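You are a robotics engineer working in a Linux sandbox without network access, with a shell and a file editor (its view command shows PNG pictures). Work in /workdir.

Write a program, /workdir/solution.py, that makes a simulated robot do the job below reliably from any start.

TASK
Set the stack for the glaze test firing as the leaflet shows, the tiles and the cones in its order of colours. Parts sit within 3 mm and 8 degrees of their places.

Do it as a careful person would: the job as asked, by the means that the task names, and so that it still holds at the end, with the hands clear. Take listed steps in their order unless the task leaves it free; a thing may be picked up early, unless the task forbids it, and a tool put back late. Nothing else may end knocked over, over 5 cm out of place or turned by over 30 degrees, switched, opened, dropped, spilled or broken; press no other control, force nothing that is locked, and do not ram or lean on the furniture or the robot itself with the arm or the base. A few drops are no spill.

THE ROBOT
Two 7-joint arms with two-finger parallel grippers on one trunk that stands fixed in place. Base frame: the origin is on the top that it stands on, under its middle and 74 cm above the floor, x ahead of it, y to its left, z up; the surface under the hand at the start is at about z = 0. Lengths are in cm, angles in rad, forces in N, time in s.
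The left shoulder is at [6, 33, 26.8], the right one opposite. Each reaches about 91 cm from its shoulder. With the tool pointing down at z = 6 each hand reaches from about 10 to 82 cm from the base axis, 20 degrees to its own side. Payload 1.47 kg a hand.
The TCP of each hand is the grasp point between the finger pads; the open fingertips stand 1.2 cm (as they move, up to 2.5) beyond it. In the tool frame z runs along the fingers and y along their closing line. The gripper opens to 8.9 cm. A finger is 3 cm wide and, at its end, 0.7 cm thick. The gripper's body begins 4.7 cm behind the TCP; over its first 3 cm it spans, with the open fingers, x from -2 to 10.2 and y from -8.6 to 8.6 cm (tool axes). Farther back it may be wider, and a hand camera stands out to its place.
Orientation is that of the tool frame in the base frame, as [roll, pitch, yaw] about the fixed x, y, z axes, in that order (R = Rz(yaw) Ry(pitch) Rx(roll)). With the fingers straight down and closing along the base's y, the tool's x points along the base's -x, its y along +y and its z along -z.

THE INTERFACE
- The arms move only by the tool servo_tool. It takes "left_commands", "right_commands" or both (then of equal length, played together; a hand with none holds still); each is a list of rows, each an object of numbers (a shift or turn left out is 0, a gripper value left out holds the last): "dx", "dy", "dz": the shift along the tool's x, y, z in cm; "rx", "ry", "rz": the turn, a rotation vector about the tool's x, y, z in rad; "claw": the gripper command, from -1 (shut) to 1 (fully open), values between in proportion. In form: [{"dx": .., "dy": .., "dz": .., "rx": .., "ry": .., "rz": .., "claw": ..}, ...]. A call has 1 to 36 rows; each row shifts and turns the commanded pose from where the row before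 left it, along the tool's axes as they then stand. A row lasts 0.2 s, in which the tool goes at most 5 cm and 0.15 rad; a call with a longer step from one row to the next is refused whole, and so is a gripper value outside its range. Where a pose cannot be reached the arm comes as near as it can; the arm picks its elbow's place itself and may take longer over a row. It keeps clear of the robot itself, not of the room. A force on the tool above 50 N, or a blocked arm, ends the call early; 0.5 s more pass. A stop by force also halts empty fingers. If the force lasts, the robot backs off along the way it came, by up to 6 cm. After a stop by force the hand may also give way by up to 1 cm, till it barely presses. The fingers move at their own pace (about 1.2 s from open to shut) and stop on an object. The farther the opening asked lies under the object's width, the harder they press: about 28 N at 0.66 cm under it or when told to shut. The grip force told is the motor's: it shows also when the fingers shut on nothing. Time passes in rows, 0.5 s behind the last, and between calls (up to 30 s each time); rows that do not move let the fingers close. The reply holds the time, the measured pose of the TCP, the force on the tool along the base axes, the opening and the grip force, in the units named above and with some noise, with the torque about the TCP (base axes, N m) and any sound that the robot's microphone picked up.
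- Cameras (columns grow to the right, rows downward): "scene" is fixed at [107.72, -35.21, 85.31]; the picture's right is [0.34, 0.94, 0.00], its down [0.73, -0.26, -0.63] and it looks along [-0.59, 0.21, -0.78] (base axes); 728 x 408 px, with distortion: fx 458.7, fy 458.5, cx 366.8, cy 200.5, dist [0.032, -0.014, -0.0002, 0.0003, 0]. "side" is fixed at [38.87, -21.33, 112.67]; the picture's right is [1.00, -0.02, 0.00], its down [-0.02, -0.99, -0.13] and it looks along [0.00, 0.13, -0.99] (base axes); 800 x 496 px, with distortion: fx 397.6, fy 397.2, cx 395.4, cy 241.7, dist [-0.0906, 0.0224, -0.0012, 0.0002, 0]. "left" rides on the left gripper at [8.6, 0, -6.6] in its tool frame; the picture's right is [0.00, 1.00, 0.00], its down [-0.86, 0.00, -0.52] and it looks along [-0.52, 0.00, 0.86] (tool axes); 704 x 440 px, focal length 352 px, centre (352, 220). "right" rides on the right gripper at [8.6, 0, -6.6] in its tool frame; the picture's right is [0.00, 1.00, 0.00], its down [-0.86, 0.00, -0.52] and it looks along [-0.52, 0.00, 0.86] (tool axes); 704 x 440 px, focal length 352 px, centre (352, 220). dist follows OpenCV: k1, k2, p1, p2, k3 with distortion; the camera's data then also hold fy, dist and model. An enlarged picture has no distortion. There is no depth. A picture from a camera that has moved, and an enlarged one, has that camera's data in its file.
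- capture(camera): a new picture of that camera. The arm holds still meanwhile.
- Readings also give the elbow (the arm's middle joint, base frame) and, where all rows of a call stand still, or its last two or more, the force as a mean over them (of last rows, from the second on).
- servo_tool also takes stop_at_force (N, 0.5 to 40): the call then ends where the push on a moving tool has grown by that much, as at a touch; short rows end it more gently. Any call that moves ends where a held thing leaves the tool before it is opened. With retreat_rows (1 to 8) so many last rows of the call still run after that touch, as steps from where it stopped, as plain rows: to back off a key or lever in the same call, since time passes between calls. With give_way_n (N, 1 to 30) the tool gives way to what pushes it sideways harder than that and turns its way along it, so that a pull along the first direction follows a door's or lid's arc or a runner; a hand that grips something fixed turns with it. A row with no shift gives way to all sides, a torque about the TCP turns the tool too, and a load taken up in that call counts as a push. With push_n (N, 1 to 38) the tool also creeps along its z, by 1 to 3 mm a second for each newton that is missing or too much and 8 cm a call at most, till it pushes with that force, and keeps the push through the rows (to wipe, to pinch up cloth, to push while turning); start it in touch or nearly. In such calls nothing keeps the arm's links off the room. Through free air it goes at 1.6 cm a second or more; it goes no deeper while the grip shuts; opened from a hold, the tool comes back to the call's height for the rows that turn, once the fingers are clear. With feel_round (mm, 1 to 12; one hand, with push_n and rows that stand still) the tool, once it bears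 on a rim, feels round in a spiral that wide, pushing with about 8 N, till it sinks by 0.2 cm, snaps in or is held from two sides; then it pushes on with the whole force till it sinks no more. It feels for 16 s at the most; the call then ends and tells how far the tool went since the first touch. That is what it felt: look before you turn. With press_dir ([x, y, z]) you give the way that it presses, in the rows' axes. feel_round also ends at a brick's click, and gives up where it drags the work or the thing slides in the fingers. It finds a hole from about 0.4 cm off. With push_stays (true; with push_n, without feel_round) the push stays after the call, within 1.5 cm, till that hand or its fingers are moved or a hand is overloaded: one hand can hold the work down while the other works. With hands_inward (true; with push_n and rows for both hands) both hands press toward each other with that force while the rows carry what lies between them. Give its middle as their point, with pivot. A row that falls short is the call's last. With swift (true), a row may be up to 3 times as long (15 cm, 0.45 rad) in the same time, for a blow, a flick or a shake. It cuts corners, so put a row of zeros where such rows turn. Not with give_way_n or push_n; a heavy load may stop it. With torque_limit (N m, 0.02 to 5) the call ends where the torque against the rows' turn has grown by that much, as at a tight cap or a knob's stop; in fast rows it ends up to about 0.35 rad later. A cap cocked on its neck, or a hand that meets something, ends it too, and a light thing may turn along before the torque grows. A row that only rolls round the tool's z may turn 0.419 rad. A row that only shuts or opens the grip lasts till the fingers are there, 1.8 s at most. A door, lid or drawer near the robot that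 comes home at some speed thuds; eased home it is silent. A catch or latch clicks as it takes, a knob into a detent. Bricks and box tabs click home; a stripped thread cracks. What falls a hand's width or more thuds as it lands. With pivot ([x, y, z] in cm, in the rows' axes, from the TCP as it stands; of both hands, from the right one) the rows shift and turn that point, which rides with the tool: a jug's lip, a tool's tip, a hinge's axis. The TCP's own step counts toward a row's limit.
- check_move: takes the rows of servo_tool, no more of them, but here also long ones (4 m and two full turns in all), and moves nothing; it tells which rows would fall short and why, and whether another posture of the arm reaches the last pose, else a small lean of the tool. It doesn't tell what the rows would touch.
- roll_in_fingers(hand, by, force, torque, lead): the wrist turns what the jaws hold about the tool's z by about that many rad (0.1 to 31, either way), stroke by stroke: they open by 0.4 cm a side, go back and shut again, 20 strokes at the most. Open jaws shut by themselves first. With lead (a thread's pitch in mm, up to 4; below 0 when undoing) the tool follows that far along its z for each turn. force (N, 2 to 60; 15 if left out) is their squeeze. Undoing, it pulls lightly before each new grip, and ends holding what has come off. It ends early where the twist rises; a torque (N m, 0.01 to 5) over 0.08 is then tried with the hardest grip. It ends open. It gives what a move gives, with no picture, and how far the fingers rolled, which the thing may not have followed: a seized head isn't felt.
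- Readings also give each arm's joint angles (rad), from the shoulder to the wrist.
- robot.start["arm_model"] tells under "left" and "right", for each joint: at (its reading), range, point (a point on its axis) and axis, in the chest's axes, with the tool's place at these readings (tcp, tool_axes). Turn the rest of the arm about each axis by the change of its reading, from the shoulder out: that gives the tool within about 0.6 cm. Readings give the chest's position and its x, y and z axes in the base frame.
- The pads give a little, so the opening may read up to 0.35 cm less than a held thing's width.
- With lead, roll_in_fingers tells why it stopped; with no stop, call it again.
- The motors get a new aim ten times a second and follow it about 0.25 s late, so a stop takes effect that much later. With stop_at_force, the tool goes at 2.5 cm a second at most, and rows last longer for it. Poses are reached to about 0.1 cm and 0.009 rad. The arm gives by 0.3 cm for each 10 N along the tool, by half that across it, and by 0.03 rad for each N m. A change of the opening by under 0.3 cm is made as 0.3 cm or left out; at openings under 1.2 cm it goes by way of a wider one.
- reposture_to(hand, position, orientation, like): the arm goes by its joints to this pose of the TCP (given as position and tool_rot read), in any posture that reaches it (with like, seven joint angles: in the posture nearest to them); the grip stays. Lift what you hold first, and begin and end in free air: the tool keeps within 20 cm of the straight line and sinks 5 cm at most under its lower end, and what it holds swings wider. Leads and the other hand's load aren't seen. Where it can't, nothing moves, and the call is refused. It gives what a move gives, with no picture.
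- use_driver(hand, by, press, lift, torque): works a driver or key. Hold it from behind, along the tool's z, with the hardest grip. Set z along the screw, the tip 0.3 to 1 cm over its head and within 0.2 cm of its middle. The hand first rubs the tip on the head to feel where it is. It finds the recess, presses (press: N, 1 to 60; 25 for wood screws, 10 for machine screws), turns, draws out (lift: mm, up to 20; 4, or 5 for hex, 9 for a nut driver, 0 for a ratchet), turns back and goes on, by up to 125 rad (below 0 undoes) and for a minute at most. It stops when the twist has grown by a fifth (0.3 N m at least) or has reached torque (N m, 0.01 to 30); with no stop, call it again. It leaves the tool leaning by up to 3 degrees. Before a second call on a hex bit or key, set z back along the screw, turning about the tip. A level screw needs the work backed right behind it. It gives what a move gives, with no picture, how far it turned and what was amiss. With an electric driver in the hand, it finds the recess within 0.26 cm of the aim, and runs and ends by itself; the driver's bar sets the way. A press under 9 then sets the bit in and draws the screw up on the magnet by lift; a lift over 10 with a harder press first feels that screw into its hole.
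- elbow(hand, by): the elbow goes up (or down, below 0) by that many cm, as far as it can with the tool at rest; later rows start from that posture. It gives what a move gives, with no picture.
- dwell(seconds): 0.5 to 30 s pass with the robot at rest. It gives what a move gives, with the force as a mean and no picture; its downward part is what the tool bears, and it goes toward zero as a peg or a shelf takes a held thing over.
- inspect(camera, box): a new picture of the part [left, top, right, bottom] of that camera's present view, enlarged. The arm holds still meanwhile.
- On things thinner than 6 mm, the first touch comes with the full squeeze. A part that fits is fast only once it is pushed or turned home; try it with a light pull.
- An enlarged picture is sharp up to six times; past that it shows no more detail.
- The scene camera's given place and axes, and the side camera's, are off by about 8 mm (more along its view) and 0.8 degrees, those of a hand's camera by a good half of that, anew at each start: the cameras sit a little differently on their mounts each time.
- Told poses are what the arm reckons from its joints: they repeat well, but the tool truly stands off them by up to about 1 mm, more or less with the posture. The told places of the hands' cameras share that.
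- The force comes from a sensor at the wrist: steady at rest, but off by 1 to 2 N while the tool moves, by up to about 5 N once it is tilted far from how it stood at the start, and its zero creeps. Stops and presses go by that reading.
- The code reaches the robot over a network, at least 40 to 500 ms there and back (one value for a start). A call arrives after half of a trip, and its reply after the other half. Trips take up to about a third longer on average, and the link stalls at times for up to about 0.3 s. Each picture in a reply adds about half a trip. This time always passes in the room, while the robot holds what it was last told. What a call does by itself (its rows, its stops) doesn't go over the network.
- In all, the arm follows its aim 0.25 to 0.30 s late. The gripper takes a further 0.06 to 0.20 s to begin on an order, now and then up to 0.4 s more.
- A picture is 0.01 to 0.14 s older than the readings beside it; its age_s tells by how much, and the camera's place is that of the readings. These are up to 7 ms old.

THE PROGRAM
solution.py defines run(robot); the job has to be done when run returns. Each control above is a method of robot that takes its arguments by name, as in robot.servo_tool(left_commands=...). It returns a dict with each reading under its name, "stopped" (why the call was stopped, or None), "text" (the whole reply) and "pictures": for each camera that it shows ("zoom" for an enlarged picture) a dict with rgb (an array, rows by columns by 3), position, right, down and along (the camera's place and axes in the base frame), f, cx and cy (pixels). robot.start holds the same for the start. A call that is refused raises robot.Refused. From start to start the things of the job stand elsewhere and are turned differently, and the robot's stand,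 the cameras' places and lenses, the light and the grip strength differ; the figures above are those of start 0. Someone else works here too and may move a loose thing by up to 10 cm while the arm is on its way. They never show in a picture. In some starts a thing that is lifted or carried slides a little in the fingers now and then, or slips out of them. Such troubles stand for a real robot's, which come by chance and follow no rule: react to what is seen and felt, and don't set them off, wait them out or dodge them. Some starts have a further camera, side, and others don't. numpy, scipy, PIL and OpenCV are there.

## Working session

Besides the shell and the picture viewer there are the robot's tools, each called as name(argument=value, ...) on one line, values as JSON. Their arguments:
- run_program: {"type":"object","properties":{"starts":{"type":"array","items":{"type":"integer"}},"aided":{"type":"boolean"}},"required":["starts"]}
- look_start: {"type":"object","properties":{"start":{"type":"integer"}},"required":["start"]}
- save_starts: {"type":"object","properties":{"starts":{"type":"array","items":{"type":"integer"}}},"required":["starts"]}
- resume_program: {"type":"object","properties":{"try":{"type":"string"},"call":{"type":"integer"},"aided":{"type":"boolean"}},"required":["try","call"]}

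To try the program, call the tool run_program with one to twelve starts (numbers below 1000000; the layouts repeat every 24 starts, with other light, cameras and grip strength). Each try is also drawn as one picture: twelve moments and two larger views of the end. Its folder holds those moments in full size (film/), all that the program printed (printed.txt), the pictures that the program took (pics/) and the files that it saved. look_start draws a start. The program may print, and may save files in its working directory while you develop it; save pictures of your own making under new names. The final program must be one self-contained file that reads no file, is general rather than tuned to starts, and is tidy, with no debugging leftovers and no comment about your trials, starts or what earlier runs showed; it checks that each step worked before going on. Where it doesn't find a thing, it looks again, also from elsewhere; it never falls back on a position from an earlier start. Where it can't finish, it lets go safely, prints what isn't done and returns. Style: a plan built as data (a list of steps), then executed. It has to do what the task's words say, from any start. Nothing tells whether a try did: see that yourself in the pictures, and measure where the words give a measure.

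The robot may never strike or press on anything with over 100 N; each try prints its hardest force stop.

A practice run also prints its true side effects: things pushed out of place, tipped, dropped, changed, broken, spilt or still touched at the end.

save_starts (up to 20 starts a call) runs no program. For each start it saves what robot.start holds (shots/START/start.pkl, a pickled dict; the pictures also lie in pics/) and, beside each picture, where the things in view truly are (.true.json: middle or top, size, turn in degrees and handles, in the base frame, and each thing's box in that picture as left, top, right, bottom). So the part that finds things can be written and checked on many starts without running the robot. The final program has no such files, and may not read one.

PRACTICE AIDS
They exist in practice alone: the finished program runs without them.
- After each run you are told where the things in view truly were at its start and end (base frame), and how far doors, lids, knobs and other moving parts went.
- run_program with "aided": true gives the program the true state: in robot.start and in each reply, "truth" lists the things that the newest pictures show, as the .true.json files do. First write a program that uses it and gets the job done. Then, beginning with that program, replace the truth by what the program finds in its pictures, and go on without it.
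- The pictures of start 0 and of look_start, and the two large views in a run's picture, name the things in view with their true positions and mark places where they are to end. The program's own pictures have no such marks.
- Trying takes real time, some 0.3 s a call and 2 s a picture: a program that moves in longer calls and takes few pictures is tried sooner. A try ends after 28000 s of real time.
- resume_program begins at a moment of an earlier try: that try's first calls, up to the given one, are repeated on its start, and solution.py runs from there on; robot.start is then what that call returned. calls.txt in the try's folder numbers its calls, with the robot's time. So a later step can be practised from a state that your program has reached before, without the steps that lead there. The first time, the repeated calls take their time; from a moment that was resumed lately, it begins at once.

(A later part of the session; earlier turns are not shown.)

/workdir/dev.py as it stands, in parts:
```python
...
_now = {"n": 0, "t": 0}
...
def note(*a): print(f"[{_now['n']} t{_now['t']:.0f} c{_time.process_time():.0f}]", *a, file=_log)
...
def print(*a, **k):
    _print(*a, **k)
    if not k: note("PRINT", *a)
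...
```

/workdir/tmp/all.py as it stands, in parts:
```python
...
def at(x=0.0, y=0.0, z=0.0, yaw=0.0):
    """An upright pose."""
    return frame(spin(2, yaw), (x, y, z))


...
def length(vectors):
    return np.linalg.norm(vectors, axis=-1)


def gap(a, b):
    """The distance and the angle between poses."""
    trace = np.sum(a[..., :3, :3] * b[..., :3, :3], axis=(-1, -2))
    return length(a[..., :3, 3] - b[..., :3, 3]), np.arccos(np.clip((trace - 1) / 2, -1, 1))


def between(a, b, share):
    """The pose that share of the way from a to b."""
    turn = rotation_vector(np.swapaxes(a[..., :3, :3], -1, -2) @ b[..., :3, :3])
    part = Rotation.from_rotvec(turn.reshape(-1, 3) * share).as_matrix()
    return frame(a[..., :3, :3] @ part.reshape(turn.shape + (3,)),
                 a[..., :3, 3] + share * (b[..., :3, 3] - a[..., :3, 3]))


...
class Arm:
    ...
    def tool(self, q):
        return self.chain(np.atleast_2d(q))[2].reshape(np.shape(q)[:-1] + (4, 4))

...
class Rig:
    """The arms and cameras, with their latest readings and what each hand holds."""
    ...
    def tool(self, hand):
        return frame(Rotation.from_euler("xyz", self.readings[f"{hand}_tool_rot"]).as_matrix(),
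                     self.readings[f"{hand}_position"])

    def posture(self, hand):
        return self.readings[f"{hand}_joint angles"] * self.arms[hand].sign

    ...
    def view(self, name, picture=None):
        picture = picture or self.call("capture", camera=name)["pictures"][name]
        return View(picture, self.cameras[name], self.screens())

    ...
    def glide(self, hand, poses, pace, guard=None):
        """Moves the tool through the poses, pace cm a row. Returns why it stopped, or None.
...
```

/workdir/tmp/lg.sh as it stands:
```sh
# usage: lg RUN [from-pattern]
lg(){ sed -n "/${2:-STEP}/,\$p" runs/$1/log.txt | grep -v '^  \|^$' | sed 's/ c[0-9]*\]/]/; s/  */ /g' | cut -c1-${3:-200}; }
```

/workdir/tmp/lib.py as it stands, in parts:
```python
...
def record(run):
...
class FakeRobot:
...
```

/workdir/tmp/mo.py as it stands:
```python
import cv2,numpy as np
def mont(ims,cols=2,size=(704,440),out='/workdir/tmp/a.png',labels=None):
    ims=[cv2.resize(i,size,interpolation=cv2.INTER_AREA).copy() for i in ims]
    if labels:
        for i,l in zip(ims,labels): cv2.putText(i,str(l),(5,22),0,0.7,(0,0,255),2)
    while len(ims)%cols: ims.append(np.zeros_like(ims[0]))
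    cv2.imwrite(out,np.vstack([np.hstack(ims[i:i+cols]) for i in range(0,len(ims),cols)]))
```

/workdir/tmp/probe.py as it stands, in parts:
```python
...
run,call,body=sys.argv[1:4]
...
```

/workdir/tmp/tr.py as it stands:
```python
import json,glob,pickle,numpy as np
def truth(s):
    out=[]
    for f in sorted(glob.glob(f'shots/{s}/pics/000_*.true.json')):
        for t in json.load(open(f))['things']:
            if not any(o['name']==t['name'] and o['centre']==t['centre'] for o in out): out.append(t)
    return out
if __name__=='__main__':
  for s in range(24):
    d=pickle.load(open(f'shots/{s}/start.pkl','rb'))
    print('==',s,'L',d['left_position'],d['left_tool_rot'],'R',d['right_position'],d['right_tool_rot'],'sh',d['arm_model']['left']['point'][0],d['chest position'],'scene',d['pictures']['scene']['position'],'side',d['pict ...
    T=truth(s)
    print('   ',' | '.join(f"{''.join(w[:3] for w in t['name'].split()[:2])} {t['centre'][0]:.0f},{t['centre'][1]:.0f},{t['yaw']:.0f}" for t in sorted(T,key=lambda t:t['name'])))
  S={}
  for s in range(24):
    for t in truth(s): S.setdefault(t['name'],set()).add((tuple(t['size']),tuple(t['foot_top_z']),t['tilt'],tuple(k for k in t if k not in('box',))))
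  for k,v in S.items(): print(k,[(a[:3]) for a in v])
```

resume_program(try="012_start4", call=195)

```text
start 4: the program ran to its end; ended at 481 s after 73 calls; force stops 0; side effects: ks prop2 is still touched; picture: runs/013_start4/film.png
truly, at the start (base frame, cm): marked bottom shelf middle [29.7, -18.4, 0.8], turned -92.0 degrees; spigot prop middle [15.1, -14.0, 3.0], turned 110.0 degrees; prop extension middle [43.0, -29.4, 1.4], turned 49.0 degrees; spigot prop middle [9.6, -6.5, 3.0], turned -91.0 degrees; prop extension middle [43.7, 23.1, 1.4], turned -54.0 degrees; spigot prop middle [58.7, 9.3, 3.0], turned 83.0 degrees; prop extension middle [36.9, 21.1, 1.4], turned 165.0 degrees; slotted tile setter middle [31.2, 5.6, 1.0], turned -129.0 degrees; blue trial tile middle [44.7, 9.4, 3.6], turned -96.0 degrees; green trial tile middle [44.2, 3.6, 3.6], turned -96.0 degrees; red trial tile middle [45.3, 15.2, 3.6], turned -96.0 degrees; thin top shelf middle [37.4, -46.2, 3.3], turned -102.0 degrees; cone plaque middle [20.3, -38.4, 0.8], turned -53.0 degrees; yellow witness cone middle [35.9, -62.5, 3.0], turned -22.0 degrees; pink witness cone middle [10.3, -18.8, 3.0], turned 50.0 degrees; grey witness cone middle [10.7, -58.2, 3.0], turned 150.0 degrees
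truly, at the end (base frame, cm): marked bottom shelf middle [29.7, -18.4, 0.8], turned -92.0 degrees; spigot prop middle [35.9, -18.6, 4.6], turned 62.0 degrees; prop extension middle [43.0, -29.4, 1.4], turned 49.0 degrees; spigot prop middle [23.9, -9.9, 4.6], turned -63.0 degrees; prop extension middle [43.7, 23.1, 1.4], turned -54.0 degrees; spigot prop middle [37.1, 2.0, 25.5], turned -17.0 degrees; prop extension middle [36.9, 21.1, 1.4], turned 165.0 degrees; slotted tile setter middle [29.5, -18.2, 2.6], turned -93.0 degrees; blue trial tile middle [29.7, -13.4, 5.2], turned -93.0 degrees; green trial tile middle [29.5, -18.2, 5.2], turned -92.0 degrees; red trial tile middle [29.3, -23.1, 5.2], turned -92.0 degrees; thin top shelf middle [37.4, -46.2, 3.3], turned -102.0 degrees; cone plaque middle [20.3, -38.4, 0.8], turned -53.0 degrees; yellow witness cone middle [35.9, -62.5, 3.0], turned -22.0 degrees; pink witness cone middle [10.3, -18.8, 3.0], turned 50.0 degrees; grey witness cone middle [10.7, -58.2, 3.0], turned 150.0 degrees
sim 481 real 341 cpu 35 calls 60
```

```bash
cd /workdir && cat > tmp/t34.py <<'EOF'
from lib import *
rec=record('013_start4'); st={**record('012_start4')[0][3],**rec[0][3]}; rig=Rig(FakeRobot(st)); out=[]
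for n,name,k,r in rec[1:]:
    if name=='reposture_to':
        h=k['hand']; arm=rig.arms[h]; q0=rig.posture(h); q1=np.array(k['like'])*arm.sign
        q=np.linspace(q0,q1,31); T=arm.tool(q); p=T[:,:3,3]; a,b=p[0],p[-1]
        al=((p-a)@(b-a)/(length(b-a)**2+1e-6)).clip(0,1); dev=length(p-a-al[:,None]*(b-a)).max()
        tilt=np.arccos(-T[:,2,2]); sl=max(gap(between(T[0],T[-1],i/30),T[i])[1] for i in range(31))
        up=T[:,2,:3]; ch=np.arccos((up@up[0]).clip(-1,1))
        ref=isinstance(r,str); dr=0
        if not ref: rig.readings.update(r); dr=np.abs(rig.posture(h)-q1).max()
        out.append((ref,tilt.max(),f"{'REF' if ref else 'ok '} q6 {q0[5]:.1f}>{q1[5]:.1f} tilt {tilt[0]:.2f} {tilt.max():.2f} {tilt[-1]:.2f} lean {ch.max():.2f} {ch[-1]:.2f} slerp {sl:.2f} dev {dev:.0f} drift {dr:.1f}"))
    if not isinstance(r,str): rig.readings.update(r)
for o in sorted(out):
    if o[0] or o[1]>.95 or 'drift 0.0' not in o[2]: print(o[2])
EOF
python tmp/t34.py
```

```text
ok  q6 1.2>1.5 tilt 0.06 0.53 0.53 lean 0.58 0.58 slerp 0.08 dev 1 drift 0.1
ok  q6 1.5>1.8 tilt 0.54 0.56 0.56 lean 0.14 0.14 slerp 0.01 dev 2 drift 0.1
ok  q6 1.0>1.5 tilt 0.67 0.67 0.54 lean 0.13 0.13 slerp 0.01 dev 1 drift 0.1
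ok  q6 0.8>-0.2 tilt 0.84 1.04 1.04 lean 0.81 0.81 slerp 0.20 dev 5 drift 0.0
ok  q6 1.6>1.0 tilt 1.05 1.05 0.68 lean 0.87 0.87 slerp 0.04 dev 2 drift 0.0
ok  q6 0.2>0.1 tilt 1.13 1.13 1.09 lean 0.30 0.30 slerp 0.00 dev 0 drift 0.0
ok  q6 0.5>0.2 tilt 0.95 1.13 1.13 lean 2.03 2.03 slerp 0.09 dev 4 drift 0.1
ok  q6 0.4>0.5 tilt 1.18 1.18 0.95 lean 0.24 0.24 slerp 0.03 dev 4 drift 0.0
ok  q6 0.8>1.6 tilt 1.07 1.20 1.20 lean 0.30 0.30 slerp 0.06 dev 6 drift 0.1
ok  q6 0.5>0.8 tilt 1.20 1.20 1.07 lean 0.17 0.16 slerp 0.07 dev 1 drift 0.1
ok  q6 1.7>0.5 tilt 0.86 1.20 1.20 lean 1.04 1.04 slerp 0.07 dev 12 drift 0.1
ok  q6 0.1>0.0 tilt 1.22 1.22 0.98 lean 1.23 1.23 slerp 0.03 dev 1 drift 0.1
ok  q6 0.1>0.1 tilt 1.09 1.22 1.22 lean 0.43 0.43 slerp 0.01 dev 0 drift 0.0
ok  q6 1.6>1.6 tilt 1.22 1.22 1.05 lean 0.26 0.26 slerp 0.02 dev 2 drift 0.1
ok  q6 1.6>1.6 tilt 1.20 1.22 1.22 lean 0.04 0.04 slerp 0.01 dev 0 drift 0.0
ok  q6 -0.2>0.5 tilt 1.04 1.24 1.24 lean 0.44 0.44 slerp 0.13 dev 5 drift 0.0
ok  q6 -0.4>-0.3 tilt 1.08 1.26 1.26 lean 0.44 0.44 slerp 0.01 dev 0 drift 0.1
ok  q6 0.5>0.2 tilt 1.24 1.26 1.26 lean 0.37 0.37 slerp 0.01 dev 1 drift 0.1
ok  q6 -0.3>-0.0 tilt 1.26 1.27 1.27 lean 0.16 0.16 slerp 0.01 dev 0 drift 0.0
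ok  q6 0.4>0.3 tilt 1.12 1.27 1.27 lean 0.96 0.96 slerp 0.05 dev 1 drift 0.0
ok  q6 -0.1>0.5 tilt 1.31 1.31 1.16 lean 0.54 0.54 slerp 0.05 dev 1 drift 0.0
ok  q6 1.0>0.6 tilt 1.14 1.32 1.32 lean 0.22 0.22 slerp 0.01 dev 1 drift 0.0
ok  q6 1.1>-0.1 tilt 1.29 1.32 1.32 lean 0.23 0.22 slerp 0.08 dev 8 drift 0.1
ok  q6 -0.2>0.4 tilt 1.33 1.33 1.18 lean 0.16 0.15 slerp 0.07 dev 5 drift 0.0
ok  q6 0.6>0.7 tilt 1.32 1.33 1.30 lean 0.28 0.28 slerp 0.06 dev 5 drift 0.0
ok  q6 -0.1>-0.2 tilt 1.35 1.35 1.33 lean 0.63 0.63 slerp 0.01 dev 1 drift 0.0
ok  q6 0.0>-0.4 tilt 1.12 1.41 1.41 lean 0.31 0.31 slerp 0.03 dev 1 drift 0.0
ok  q6 -0.0>1.0 tilt 1.43 1.43 0.83 lean 0.87 0.87 slerp 0.12 dev 4 drift 0.1
ok  q6 0.3>-0.0 tilt 1.27 1.43 1.43 lean 0.16 0.16 slerp 0.02 dev 3 drift 0.0
ok  q6 -0.0>-0.2 tilt 1.27 1.45 1.45 lean 0.25 0.25 slerp 0.01 dev 1 drift 0.0
ok  q6 1.8>-0.4 tilt 0.56 1.46 1.46 lean 1.76 1.76 slerp 0.12 dev 1 drift 1.3
ok  q6 0.0>-0.2 tilt 0.98 1.47 1.47 lean 0.55 0.55 slerp 0.03 dev 2 drift 0.2
ok  q6 -0.2>0.4 tilt 1.47 1.47 1.12 lean 0.50 0.50 slerp 0.03 dev 1 drift 0.1
ok  q6 0.2>0.4 tilt 1.26 1.48 1.48 lean 1.08 1.08 slerp 0.02 dev 1 drift 0.0
ok  q6 -0.3>-0.8 tilt 1.50 1.50 0.88 lean 0.64 0.64 slerp 0.14 dev 6 drift 0.0
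ok  q6 -0.2>-0.3 tilt 1.45 1.51 1.51 lean 0.22 0.22 slerp 0.00 dev 0 drift 0.0
ok  q6 0.5>0.3 tilt 1.16 1.52 1.52 lean 0.81 0.81 slerp 0.06 dev 3 drift 0.0
ok  q6 0.8>-0.4 tilt 1.57 1.57 1.08 lean 0.95 0.95 slerp 0.08 dev 4 drift 0.0
ok  q6 0.4>0.8 tilt 1.13 1.57 1.57 lean 0.59 0.59 slerp 0.04 dev 1 drift 0.1
ok  q6 0.3>0.4 tilt 1.58 1.58 1.12 lean 0.46 0.46 slerp 0.01 dev 2 drift 0.0
ok  q6 0.7>0.0 tilt 1.58 1.58 1.13 lean 0.84 0.84 slerp 0.03 dev 3 drift 0.0
ok  q6 -0.3>0.9 tilt 1.46 1.60 1.60 lean 0.73 0.73 slerp 0.23 dev 6 drift 0.0
ok  q6 0.9>1.0 tilt 1.60 1.60 1.44 lean 0.26 0.26 slerp 0.01 dev 1 drift 0.0
ok  q6 0.6>-0.1 tilt 1.62 1.62 1.35 lean 0.27 0.27 slerp 0.05 dev 2 drift 0.1
ok  q6 0.7>0.6 tilt 1.29 1.62 1.62 lean 0.34 0.34 slerp 0.01 dev 3 drift 0.0
ok  q6 1.1>1.1 tilt 1.43 1.62 1.62 lean 1.16 1.16 slerp 0.08 dev 4 drift 0.1
ok  q6 1.1>1.0 tilt 1.63 1.63 1.14 lean 0.76 0.76 slerp 0.11 dev 1 drift 0.0
ok  q6 1.0>1.1 tilt 1.64 1.64 1.29 lean 0.82 0.82 slerp 0.04 dev 3 drift 0.0
ok  q6 0.4>1.0 tilt 1.48 1.64 1.64 lean 0.17 0.17 slerp 0.02 dev 1 drift 0.0
ok  q6 0.3>0.8 tilt 1.52 1.65 1.65 lean 0.14 0.14 slerp 0.02 dev 2 drift 0.1
ok  q6 -1.0>0.4 tilt 1.71 1.71 1.58 lean 0.40 0.40 slerp 0.06 dev 4 drift 0.1
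ok  q6 -0.4>-1.0 tilt 1.42 1.71 1.71 lean 0.32 0.32 slerp 0.04 dev 1 drift 0.0
ok  q6 0.5>0.7 tilt 1.72 1.72 1.58 lean 0.18 0.18 slerp 0.02 dev 1 drift 0.0
ok  q6 0.8>0.4 tilt 1.65 1.79 1.72 lean 0.40 0.40 slerp 0.05 dev 6 drift 0.1
REF q6 0.2>-0.3 tilt 1.26 1.26 0.89 lean 0.59 0.59 slerp 0.03 dev 5 drift 0.0
REF q6 1.1>-0.4 tilt 1.29 1.29 1.13 lean 0.17 0.17 slerp 0.11 dev 9 drift 0.0
REF q6 0.2>-0.2 tilt 1.26 1.41 1.39 lean 1.45 1.45 slerp 0.03 dev 2 drift 0.0
REF q6 1.6>-0.2 tilt 1.20 1.45 1.45 lean 0.75 0.75 slerp 0.11 dev 9 drift 0.0
REF q6 0.3>-0.3 tilt 1.52 1.52 1.04 lean 0.48 0.48 slerp 0.07 dev 4 drift 0.0
REF q6 0.3>-0.2 tilt 1.52 1.53 1.43 lean 0.44 0.44 slerp 0.01 dev 2 drift 0.0
REF q6 1.2>-0.2 tilt 0.06 1.56 1.56 lean 1.50 1.50 slerp 0.25 dev 14 drift 0.0
REF q6 1.0>-0.3 tilt 0.83 1.58 1.58 lean 0.76 0.76 slerp 0.04 dev 4 drift 0.0
REF q6 0.7>-0.4 tilt 1.58 1.58 1.29 lean 0.49 0.49 slerp 0.07 dev 3 drift 0.0
REF q6 0.6>-0.2 tilt 1.62 1.62 1.02 lean 0.65 0.65 slerp 0.09 dev 4 drift 0.0
REF q6 0.6>1.2 tilt 1.62 1.62 1.24 lean 1.16 1.16 slerp 0.13 dev 3 drift 0.0
REF q6 0.6>-0.2 tilt 1.62 1.66 1.55 lean 0.08 0.08 slerp 0.08 dev 2 drift 0.0
REF q6 0.6>-0.3 tilt 1.62 1.69 1.63 lean 0.43 0.43 slerp 0.05 dev 2 drift 0.0
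```

```bash
cd /workdir
cat > tmp/p2.py <<'EOF'
def body(robot,rig,b):
    h='left'; T=rig.tool(h); H=at(z=-.2)@T
    def sett():
        rig.view(h); t=[t for t in _now['truth'] if 'setter' in t['name'] or 'blue' in t['name']]; return [(x['centre'],x['yaw'],x['tilt']) for x in t]
    for guard in (4,12):
        for axis,offs in ((1,np.arange(-.4,.16,.05)),(0,np.arange(-.25,.26,.05))):
            out=[]
            for o in offs:
                d=np.array([-.015,-.13,0.]); d[axis]=o
                rig.glide(h,[at(*d)@H],.5)
                st=rig.glide(h,[at(*d)@at(z=-1.1)@H],.1,guard)
                e=(rig.tool(h)-H)[:3,3]; out.append(f"{o:.2f}({e[axis]:.2f}):{e[2]:.1f}")
                rig.glide(h,[at(*d)@H],.5)
            note('guard',guard,'axis',axis,*out,sett())
    for d in ((0,.1,0),(0,-.4,0),(.2,-.13,0),(-.2,.1,0)):
        rig.glide(h,[at(*d)@H],.5); rig.glide(h,[at(*d)@at(z=-1.1)@H],.1,4)
        r=rig.call('servo_tool',left_commands=[{}]*4,push_n=8,feel_round=4)
        note(d,(rig.tool(h)-H)[:3,3],r['left_contact_force'],r['text'][:300])
        rig.glide(h,[at(z=2)@rig.tool(h),H],.5); note(sett())
EOF
python tmp/probe.py 012_start1 91 tmp/p2.py
```

```text
(no output)
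```

resume_program(try="012_start1", call=91, aided=true)

```text
start 1: the program ran to its end; ended at 461 s after 164 calls; force stops 0; side effects: ks tile blue is still touched; picture: runs/014_start1/film.png
truly, at the start (base frame, cm): marked bottom shelf middle [33.0, 1.2, 0.8], turned -97.0 degrees; spigot prop middle [15.3, 20.2, 3.0], turned -176.0 degrees; prop extension middle [8.2, 41.0, 1.4], turned 42.0 degrees; spigot prop middle [54.9, 33.6, 3.0], turned -92.0 degrees; prop extension middle [18.8, 3.7, 1.4], turned 166.0 degrees; spigot prop middle [29.1, 17.9, 3.0], turned 103.0 degrees; prop extension middle [22.7, 19.4, 1.4], turned 139.0 degrees; slotted tile setter middle [35.6, 41.4, 1.0], turned 18.0 degrees; blue trial tile middle [44.4, 24.2, 3.6], turned -88.0 degrees; green trial tile middle [44.6, 18.4, 3.6], turned -88.0 degrees; red trial tile middle [44.2, 30.0, 3.6], turned -88.0 degrees; thin top shelf middle [39.2, -28.0, 3.3], turned -91.0 degrees; cone plaque middle [14.2, -17.1, 0.8], turned -138.0 degrees; yellow witness cone middle [37.6, -45.2, 3.0], turned 66.0 degrees; pink witness cone middle [22.6, -23.7, 3.0], turned -78.0 degrees; grey witness cone middle [17.3, -34.5, 3.0], turned 94.0 degrees
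truly, at the end (base frame, cm): marked bottom shelf middle [33.0, 1.2, 0.8], turned -97.0 degrees; spigot prop middle [15.3, 20.2, 3.0], turned -176.0 degrees; prop extension middle [8.2, 41.0, 1.4], turned 42.0 degrees; spigot prop middle [54.9, 33.6, 3.0], turned -92.0 degrees; prop extension middle [18.8, 3.7, 1.4], turned 166.0 degrees; spigot prop middle [29.1, 17.9, 3.0], turned 103.0 degrees; prop extension middle [22.7, 19.4, 1.4], turned 139.0 degrees; slotted tile setter middle [32.8, 1.7, 2.6], turned -99.0 degrees; blue trial tile middle [33.5, 6.4, 6.4], turned -97.0 degrees; green trial tile middle [44.6, 18.4, 3.6], turned -88.0 degrees; red trial tile middle [44.2, 30.0, 3.6], turned -88.0 degrees; thin top shelf middle [39.2, -28.0, 3.3], turned -91.0 degrees; cone plaque middle [14.2, -17.1, 0.8], turned -138.0 degrees; yellow witness cone middle [37.6, -45.2, 3.0], turned 66.0 degrees; pink witness cone middle [22.6, -23.7, 3.0], turned -78.0 degrees; grey witness cone middle [17.3, -34.5, 3.0], turned 94.0 degrees
sim 461 real 463 cpu 2 calls 164
```

```bash
cd /workdir && grep -v "STOPPED servo_tool stopped in row" runs/014_start1/log.txt | cut -c1-420
```

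```text
[39 t219 c2] guard 4 axis 1 -0.40(-0.33):-1.0 -0.35(-0.22):-1.1 -0.30(-0.33):-1.0 -0.25(-0.20):-1.1 -0.20(-0.13):-1.1 -0.15(-0.05):-1.1 -0.10(-0.10):-1.1 -0.05(-0.02):-1.0 -0.00(0.04):-1.1 0.05(0.05):-1.1 0.10(0.08):-1.1 0.15(0.22):-1.2 [([32.9, 1.6, 2.6], -97.0, 0), ([33.5, 6.4, 6.7], -97.0, 2)]
[73 t270 c2] guard 4 axis 0 -0.25(-0.19):-0.2 -0.20(-0.26):-1.1 -0.15(-0.17):-1.1 -0.10(-0.15):-1.1 -0.05(-0.06):-0.2 -0.00(0.03):-1.1 0.05(0.05):-1.0 0.10(0.15):-1.1 0.15(0.14):-1.0 0.20(0.11):-1.0 0.25(0.28):-1.0 [([33.1, 1.3, 2.6], -99.0, 0), ([33.9, 6.1, 6.7], -98.0, 2)]
[110 t328 c2] guard 12 axis 1 -0.40(-0.48):-0.0 -0.35(-0.41):-1.1 -0.30(-0.33):-1.1 -0.25(-0.20):-1.1 -0.20(-0.20):-1.2 -0.15(-0.11):-1.1 -0.10(-0.03):-1.1 -0.05(0.04):-1.1 -0.00(-0.03):-1.1 0.05(0.05):-1.1 0.10(0.13):-1.1 0.15(0.12):-1.1 [([32.9, 1.6, 2.6], -97.0, 0), ([33.5, 6.3, 6.6], -97.0, 2)]
[144 t382 c2] guard 12 axis 0 -0.25(-0.25):-1.1 -0.20(-0.24):-1.0 -0.15(-0.17):-1.1 -0.10(-0.07):-1.0 -0.05(-0.07):-1.0 -0.00(0.03):-1.0 0.05(0.04):-1.1 0.10(0.05):-1.1 0.15(0.16):-1.2 0.20(0.16):-1.0 0.25(0.25):-1.2 [([33.1, 1.3, 2.6], -99.0, 0), ([33.8, 6.1, 6.7], -97.0, 2)]
[147 t403 c2] (0, 0.1, 0) [ 0.    0.22 -1.49] [-0.2, -0.9, 7.1] t: 403.2
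left_position: [33.53, 6.24, 7.59]
left_tool_rot: [3.142, 0.01, -1.696]
left_contact_force: [-0.2, -0.9, 7.1]
left_mean force: [-0.03, 0.46, 7.52]
left_wrist_torque: [-0.26, 0.06, -0.02]
left_width: 0.79
left_finger_force: 20.0
left_joint angles: [2.358, -0.883, -1.548, 2.45, -1.077, 1.082,
[149 t405 c2] [([32.9, 1.7, 2.6], -97.0, 0), ([33.6, 6.4, 6.4], -98.0, 2)]
[152 t413 c2] (0, -0.4, 0) [ 0.01 -0.14 -1.47] [0.5, 0.8, 1.1] t: 413.2
left_position: [33.54, 5.88, 7.61]
left_tool_rot: [3.131, 0.019, -1.698]
left_contact_force: [0.5, 0.8, 1.1]
left_mean force: [0.03, 0.95, 6.14]
left_wrist_torque: [-0.09, 0.06, 0.0]
left_width: 0.79
left_finger_force: 20.6
left_joint angles: [2.382, -0.859, -1.564, 2.433, -1.045, 1.077, -0
[154 t415 c2] [([32.8, 1.2, 2.6], -97.0, 0), ([33.5, 6.2, 6.7], -97.0, 1)]
[157 t436 c2] (0.2, -0.13, 0) [ 0.13 -0.12 -1.49] [0.3, -1.7, 6.6] t: 436.3
left_position: [33.66, 5.9, 7.59]
left_tool_rot: [-3.136, 0.014, -1.705]
left_contact_force: [0.3, -1.7, 6.6]
left_mean force: [0.06, 0.6, 7.71]
left_wrist_torque: [-0.31, 0.02, -0.01]
left_width: 0.79
left_finger_force: 20.0
left_joint angles: [2.372, -0.813, -1.567, 2.449, -1.035, 1.03, -
[159 t438 c2] [([33.0, 1.5, 2.6], -97.0, 0), ([33.6, 6.4, 6.4], -97.0, 2)]
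[162 t459 c2] (-0.2, 0.1, 0) [-0.23  0.11 -1.52] [-0.4, -1.5, 6.4] t: 459.3
left_position: [33.3, 6.13, 7.56]
left_tool_rot: [-3.14, 0.016, -1.714]
left_contact_force: [-0.4, -1.5, 6.4]
left_mean force: [-0.06, 0.81, 7.72]
left_wrist_torque: [-0.33, 0.07, 0.01]
left_width: 0.79
left_finger_force: 19.9
left_joint angles: [2.358, -0.775, -1.562, 2.463, -1.002, 1.0, -
[164 t461 c2] [([32.8, 1.7, 2.6], -99.0, 0), ([33.5, 6.4, 6.4], -97.0, 1)]
```

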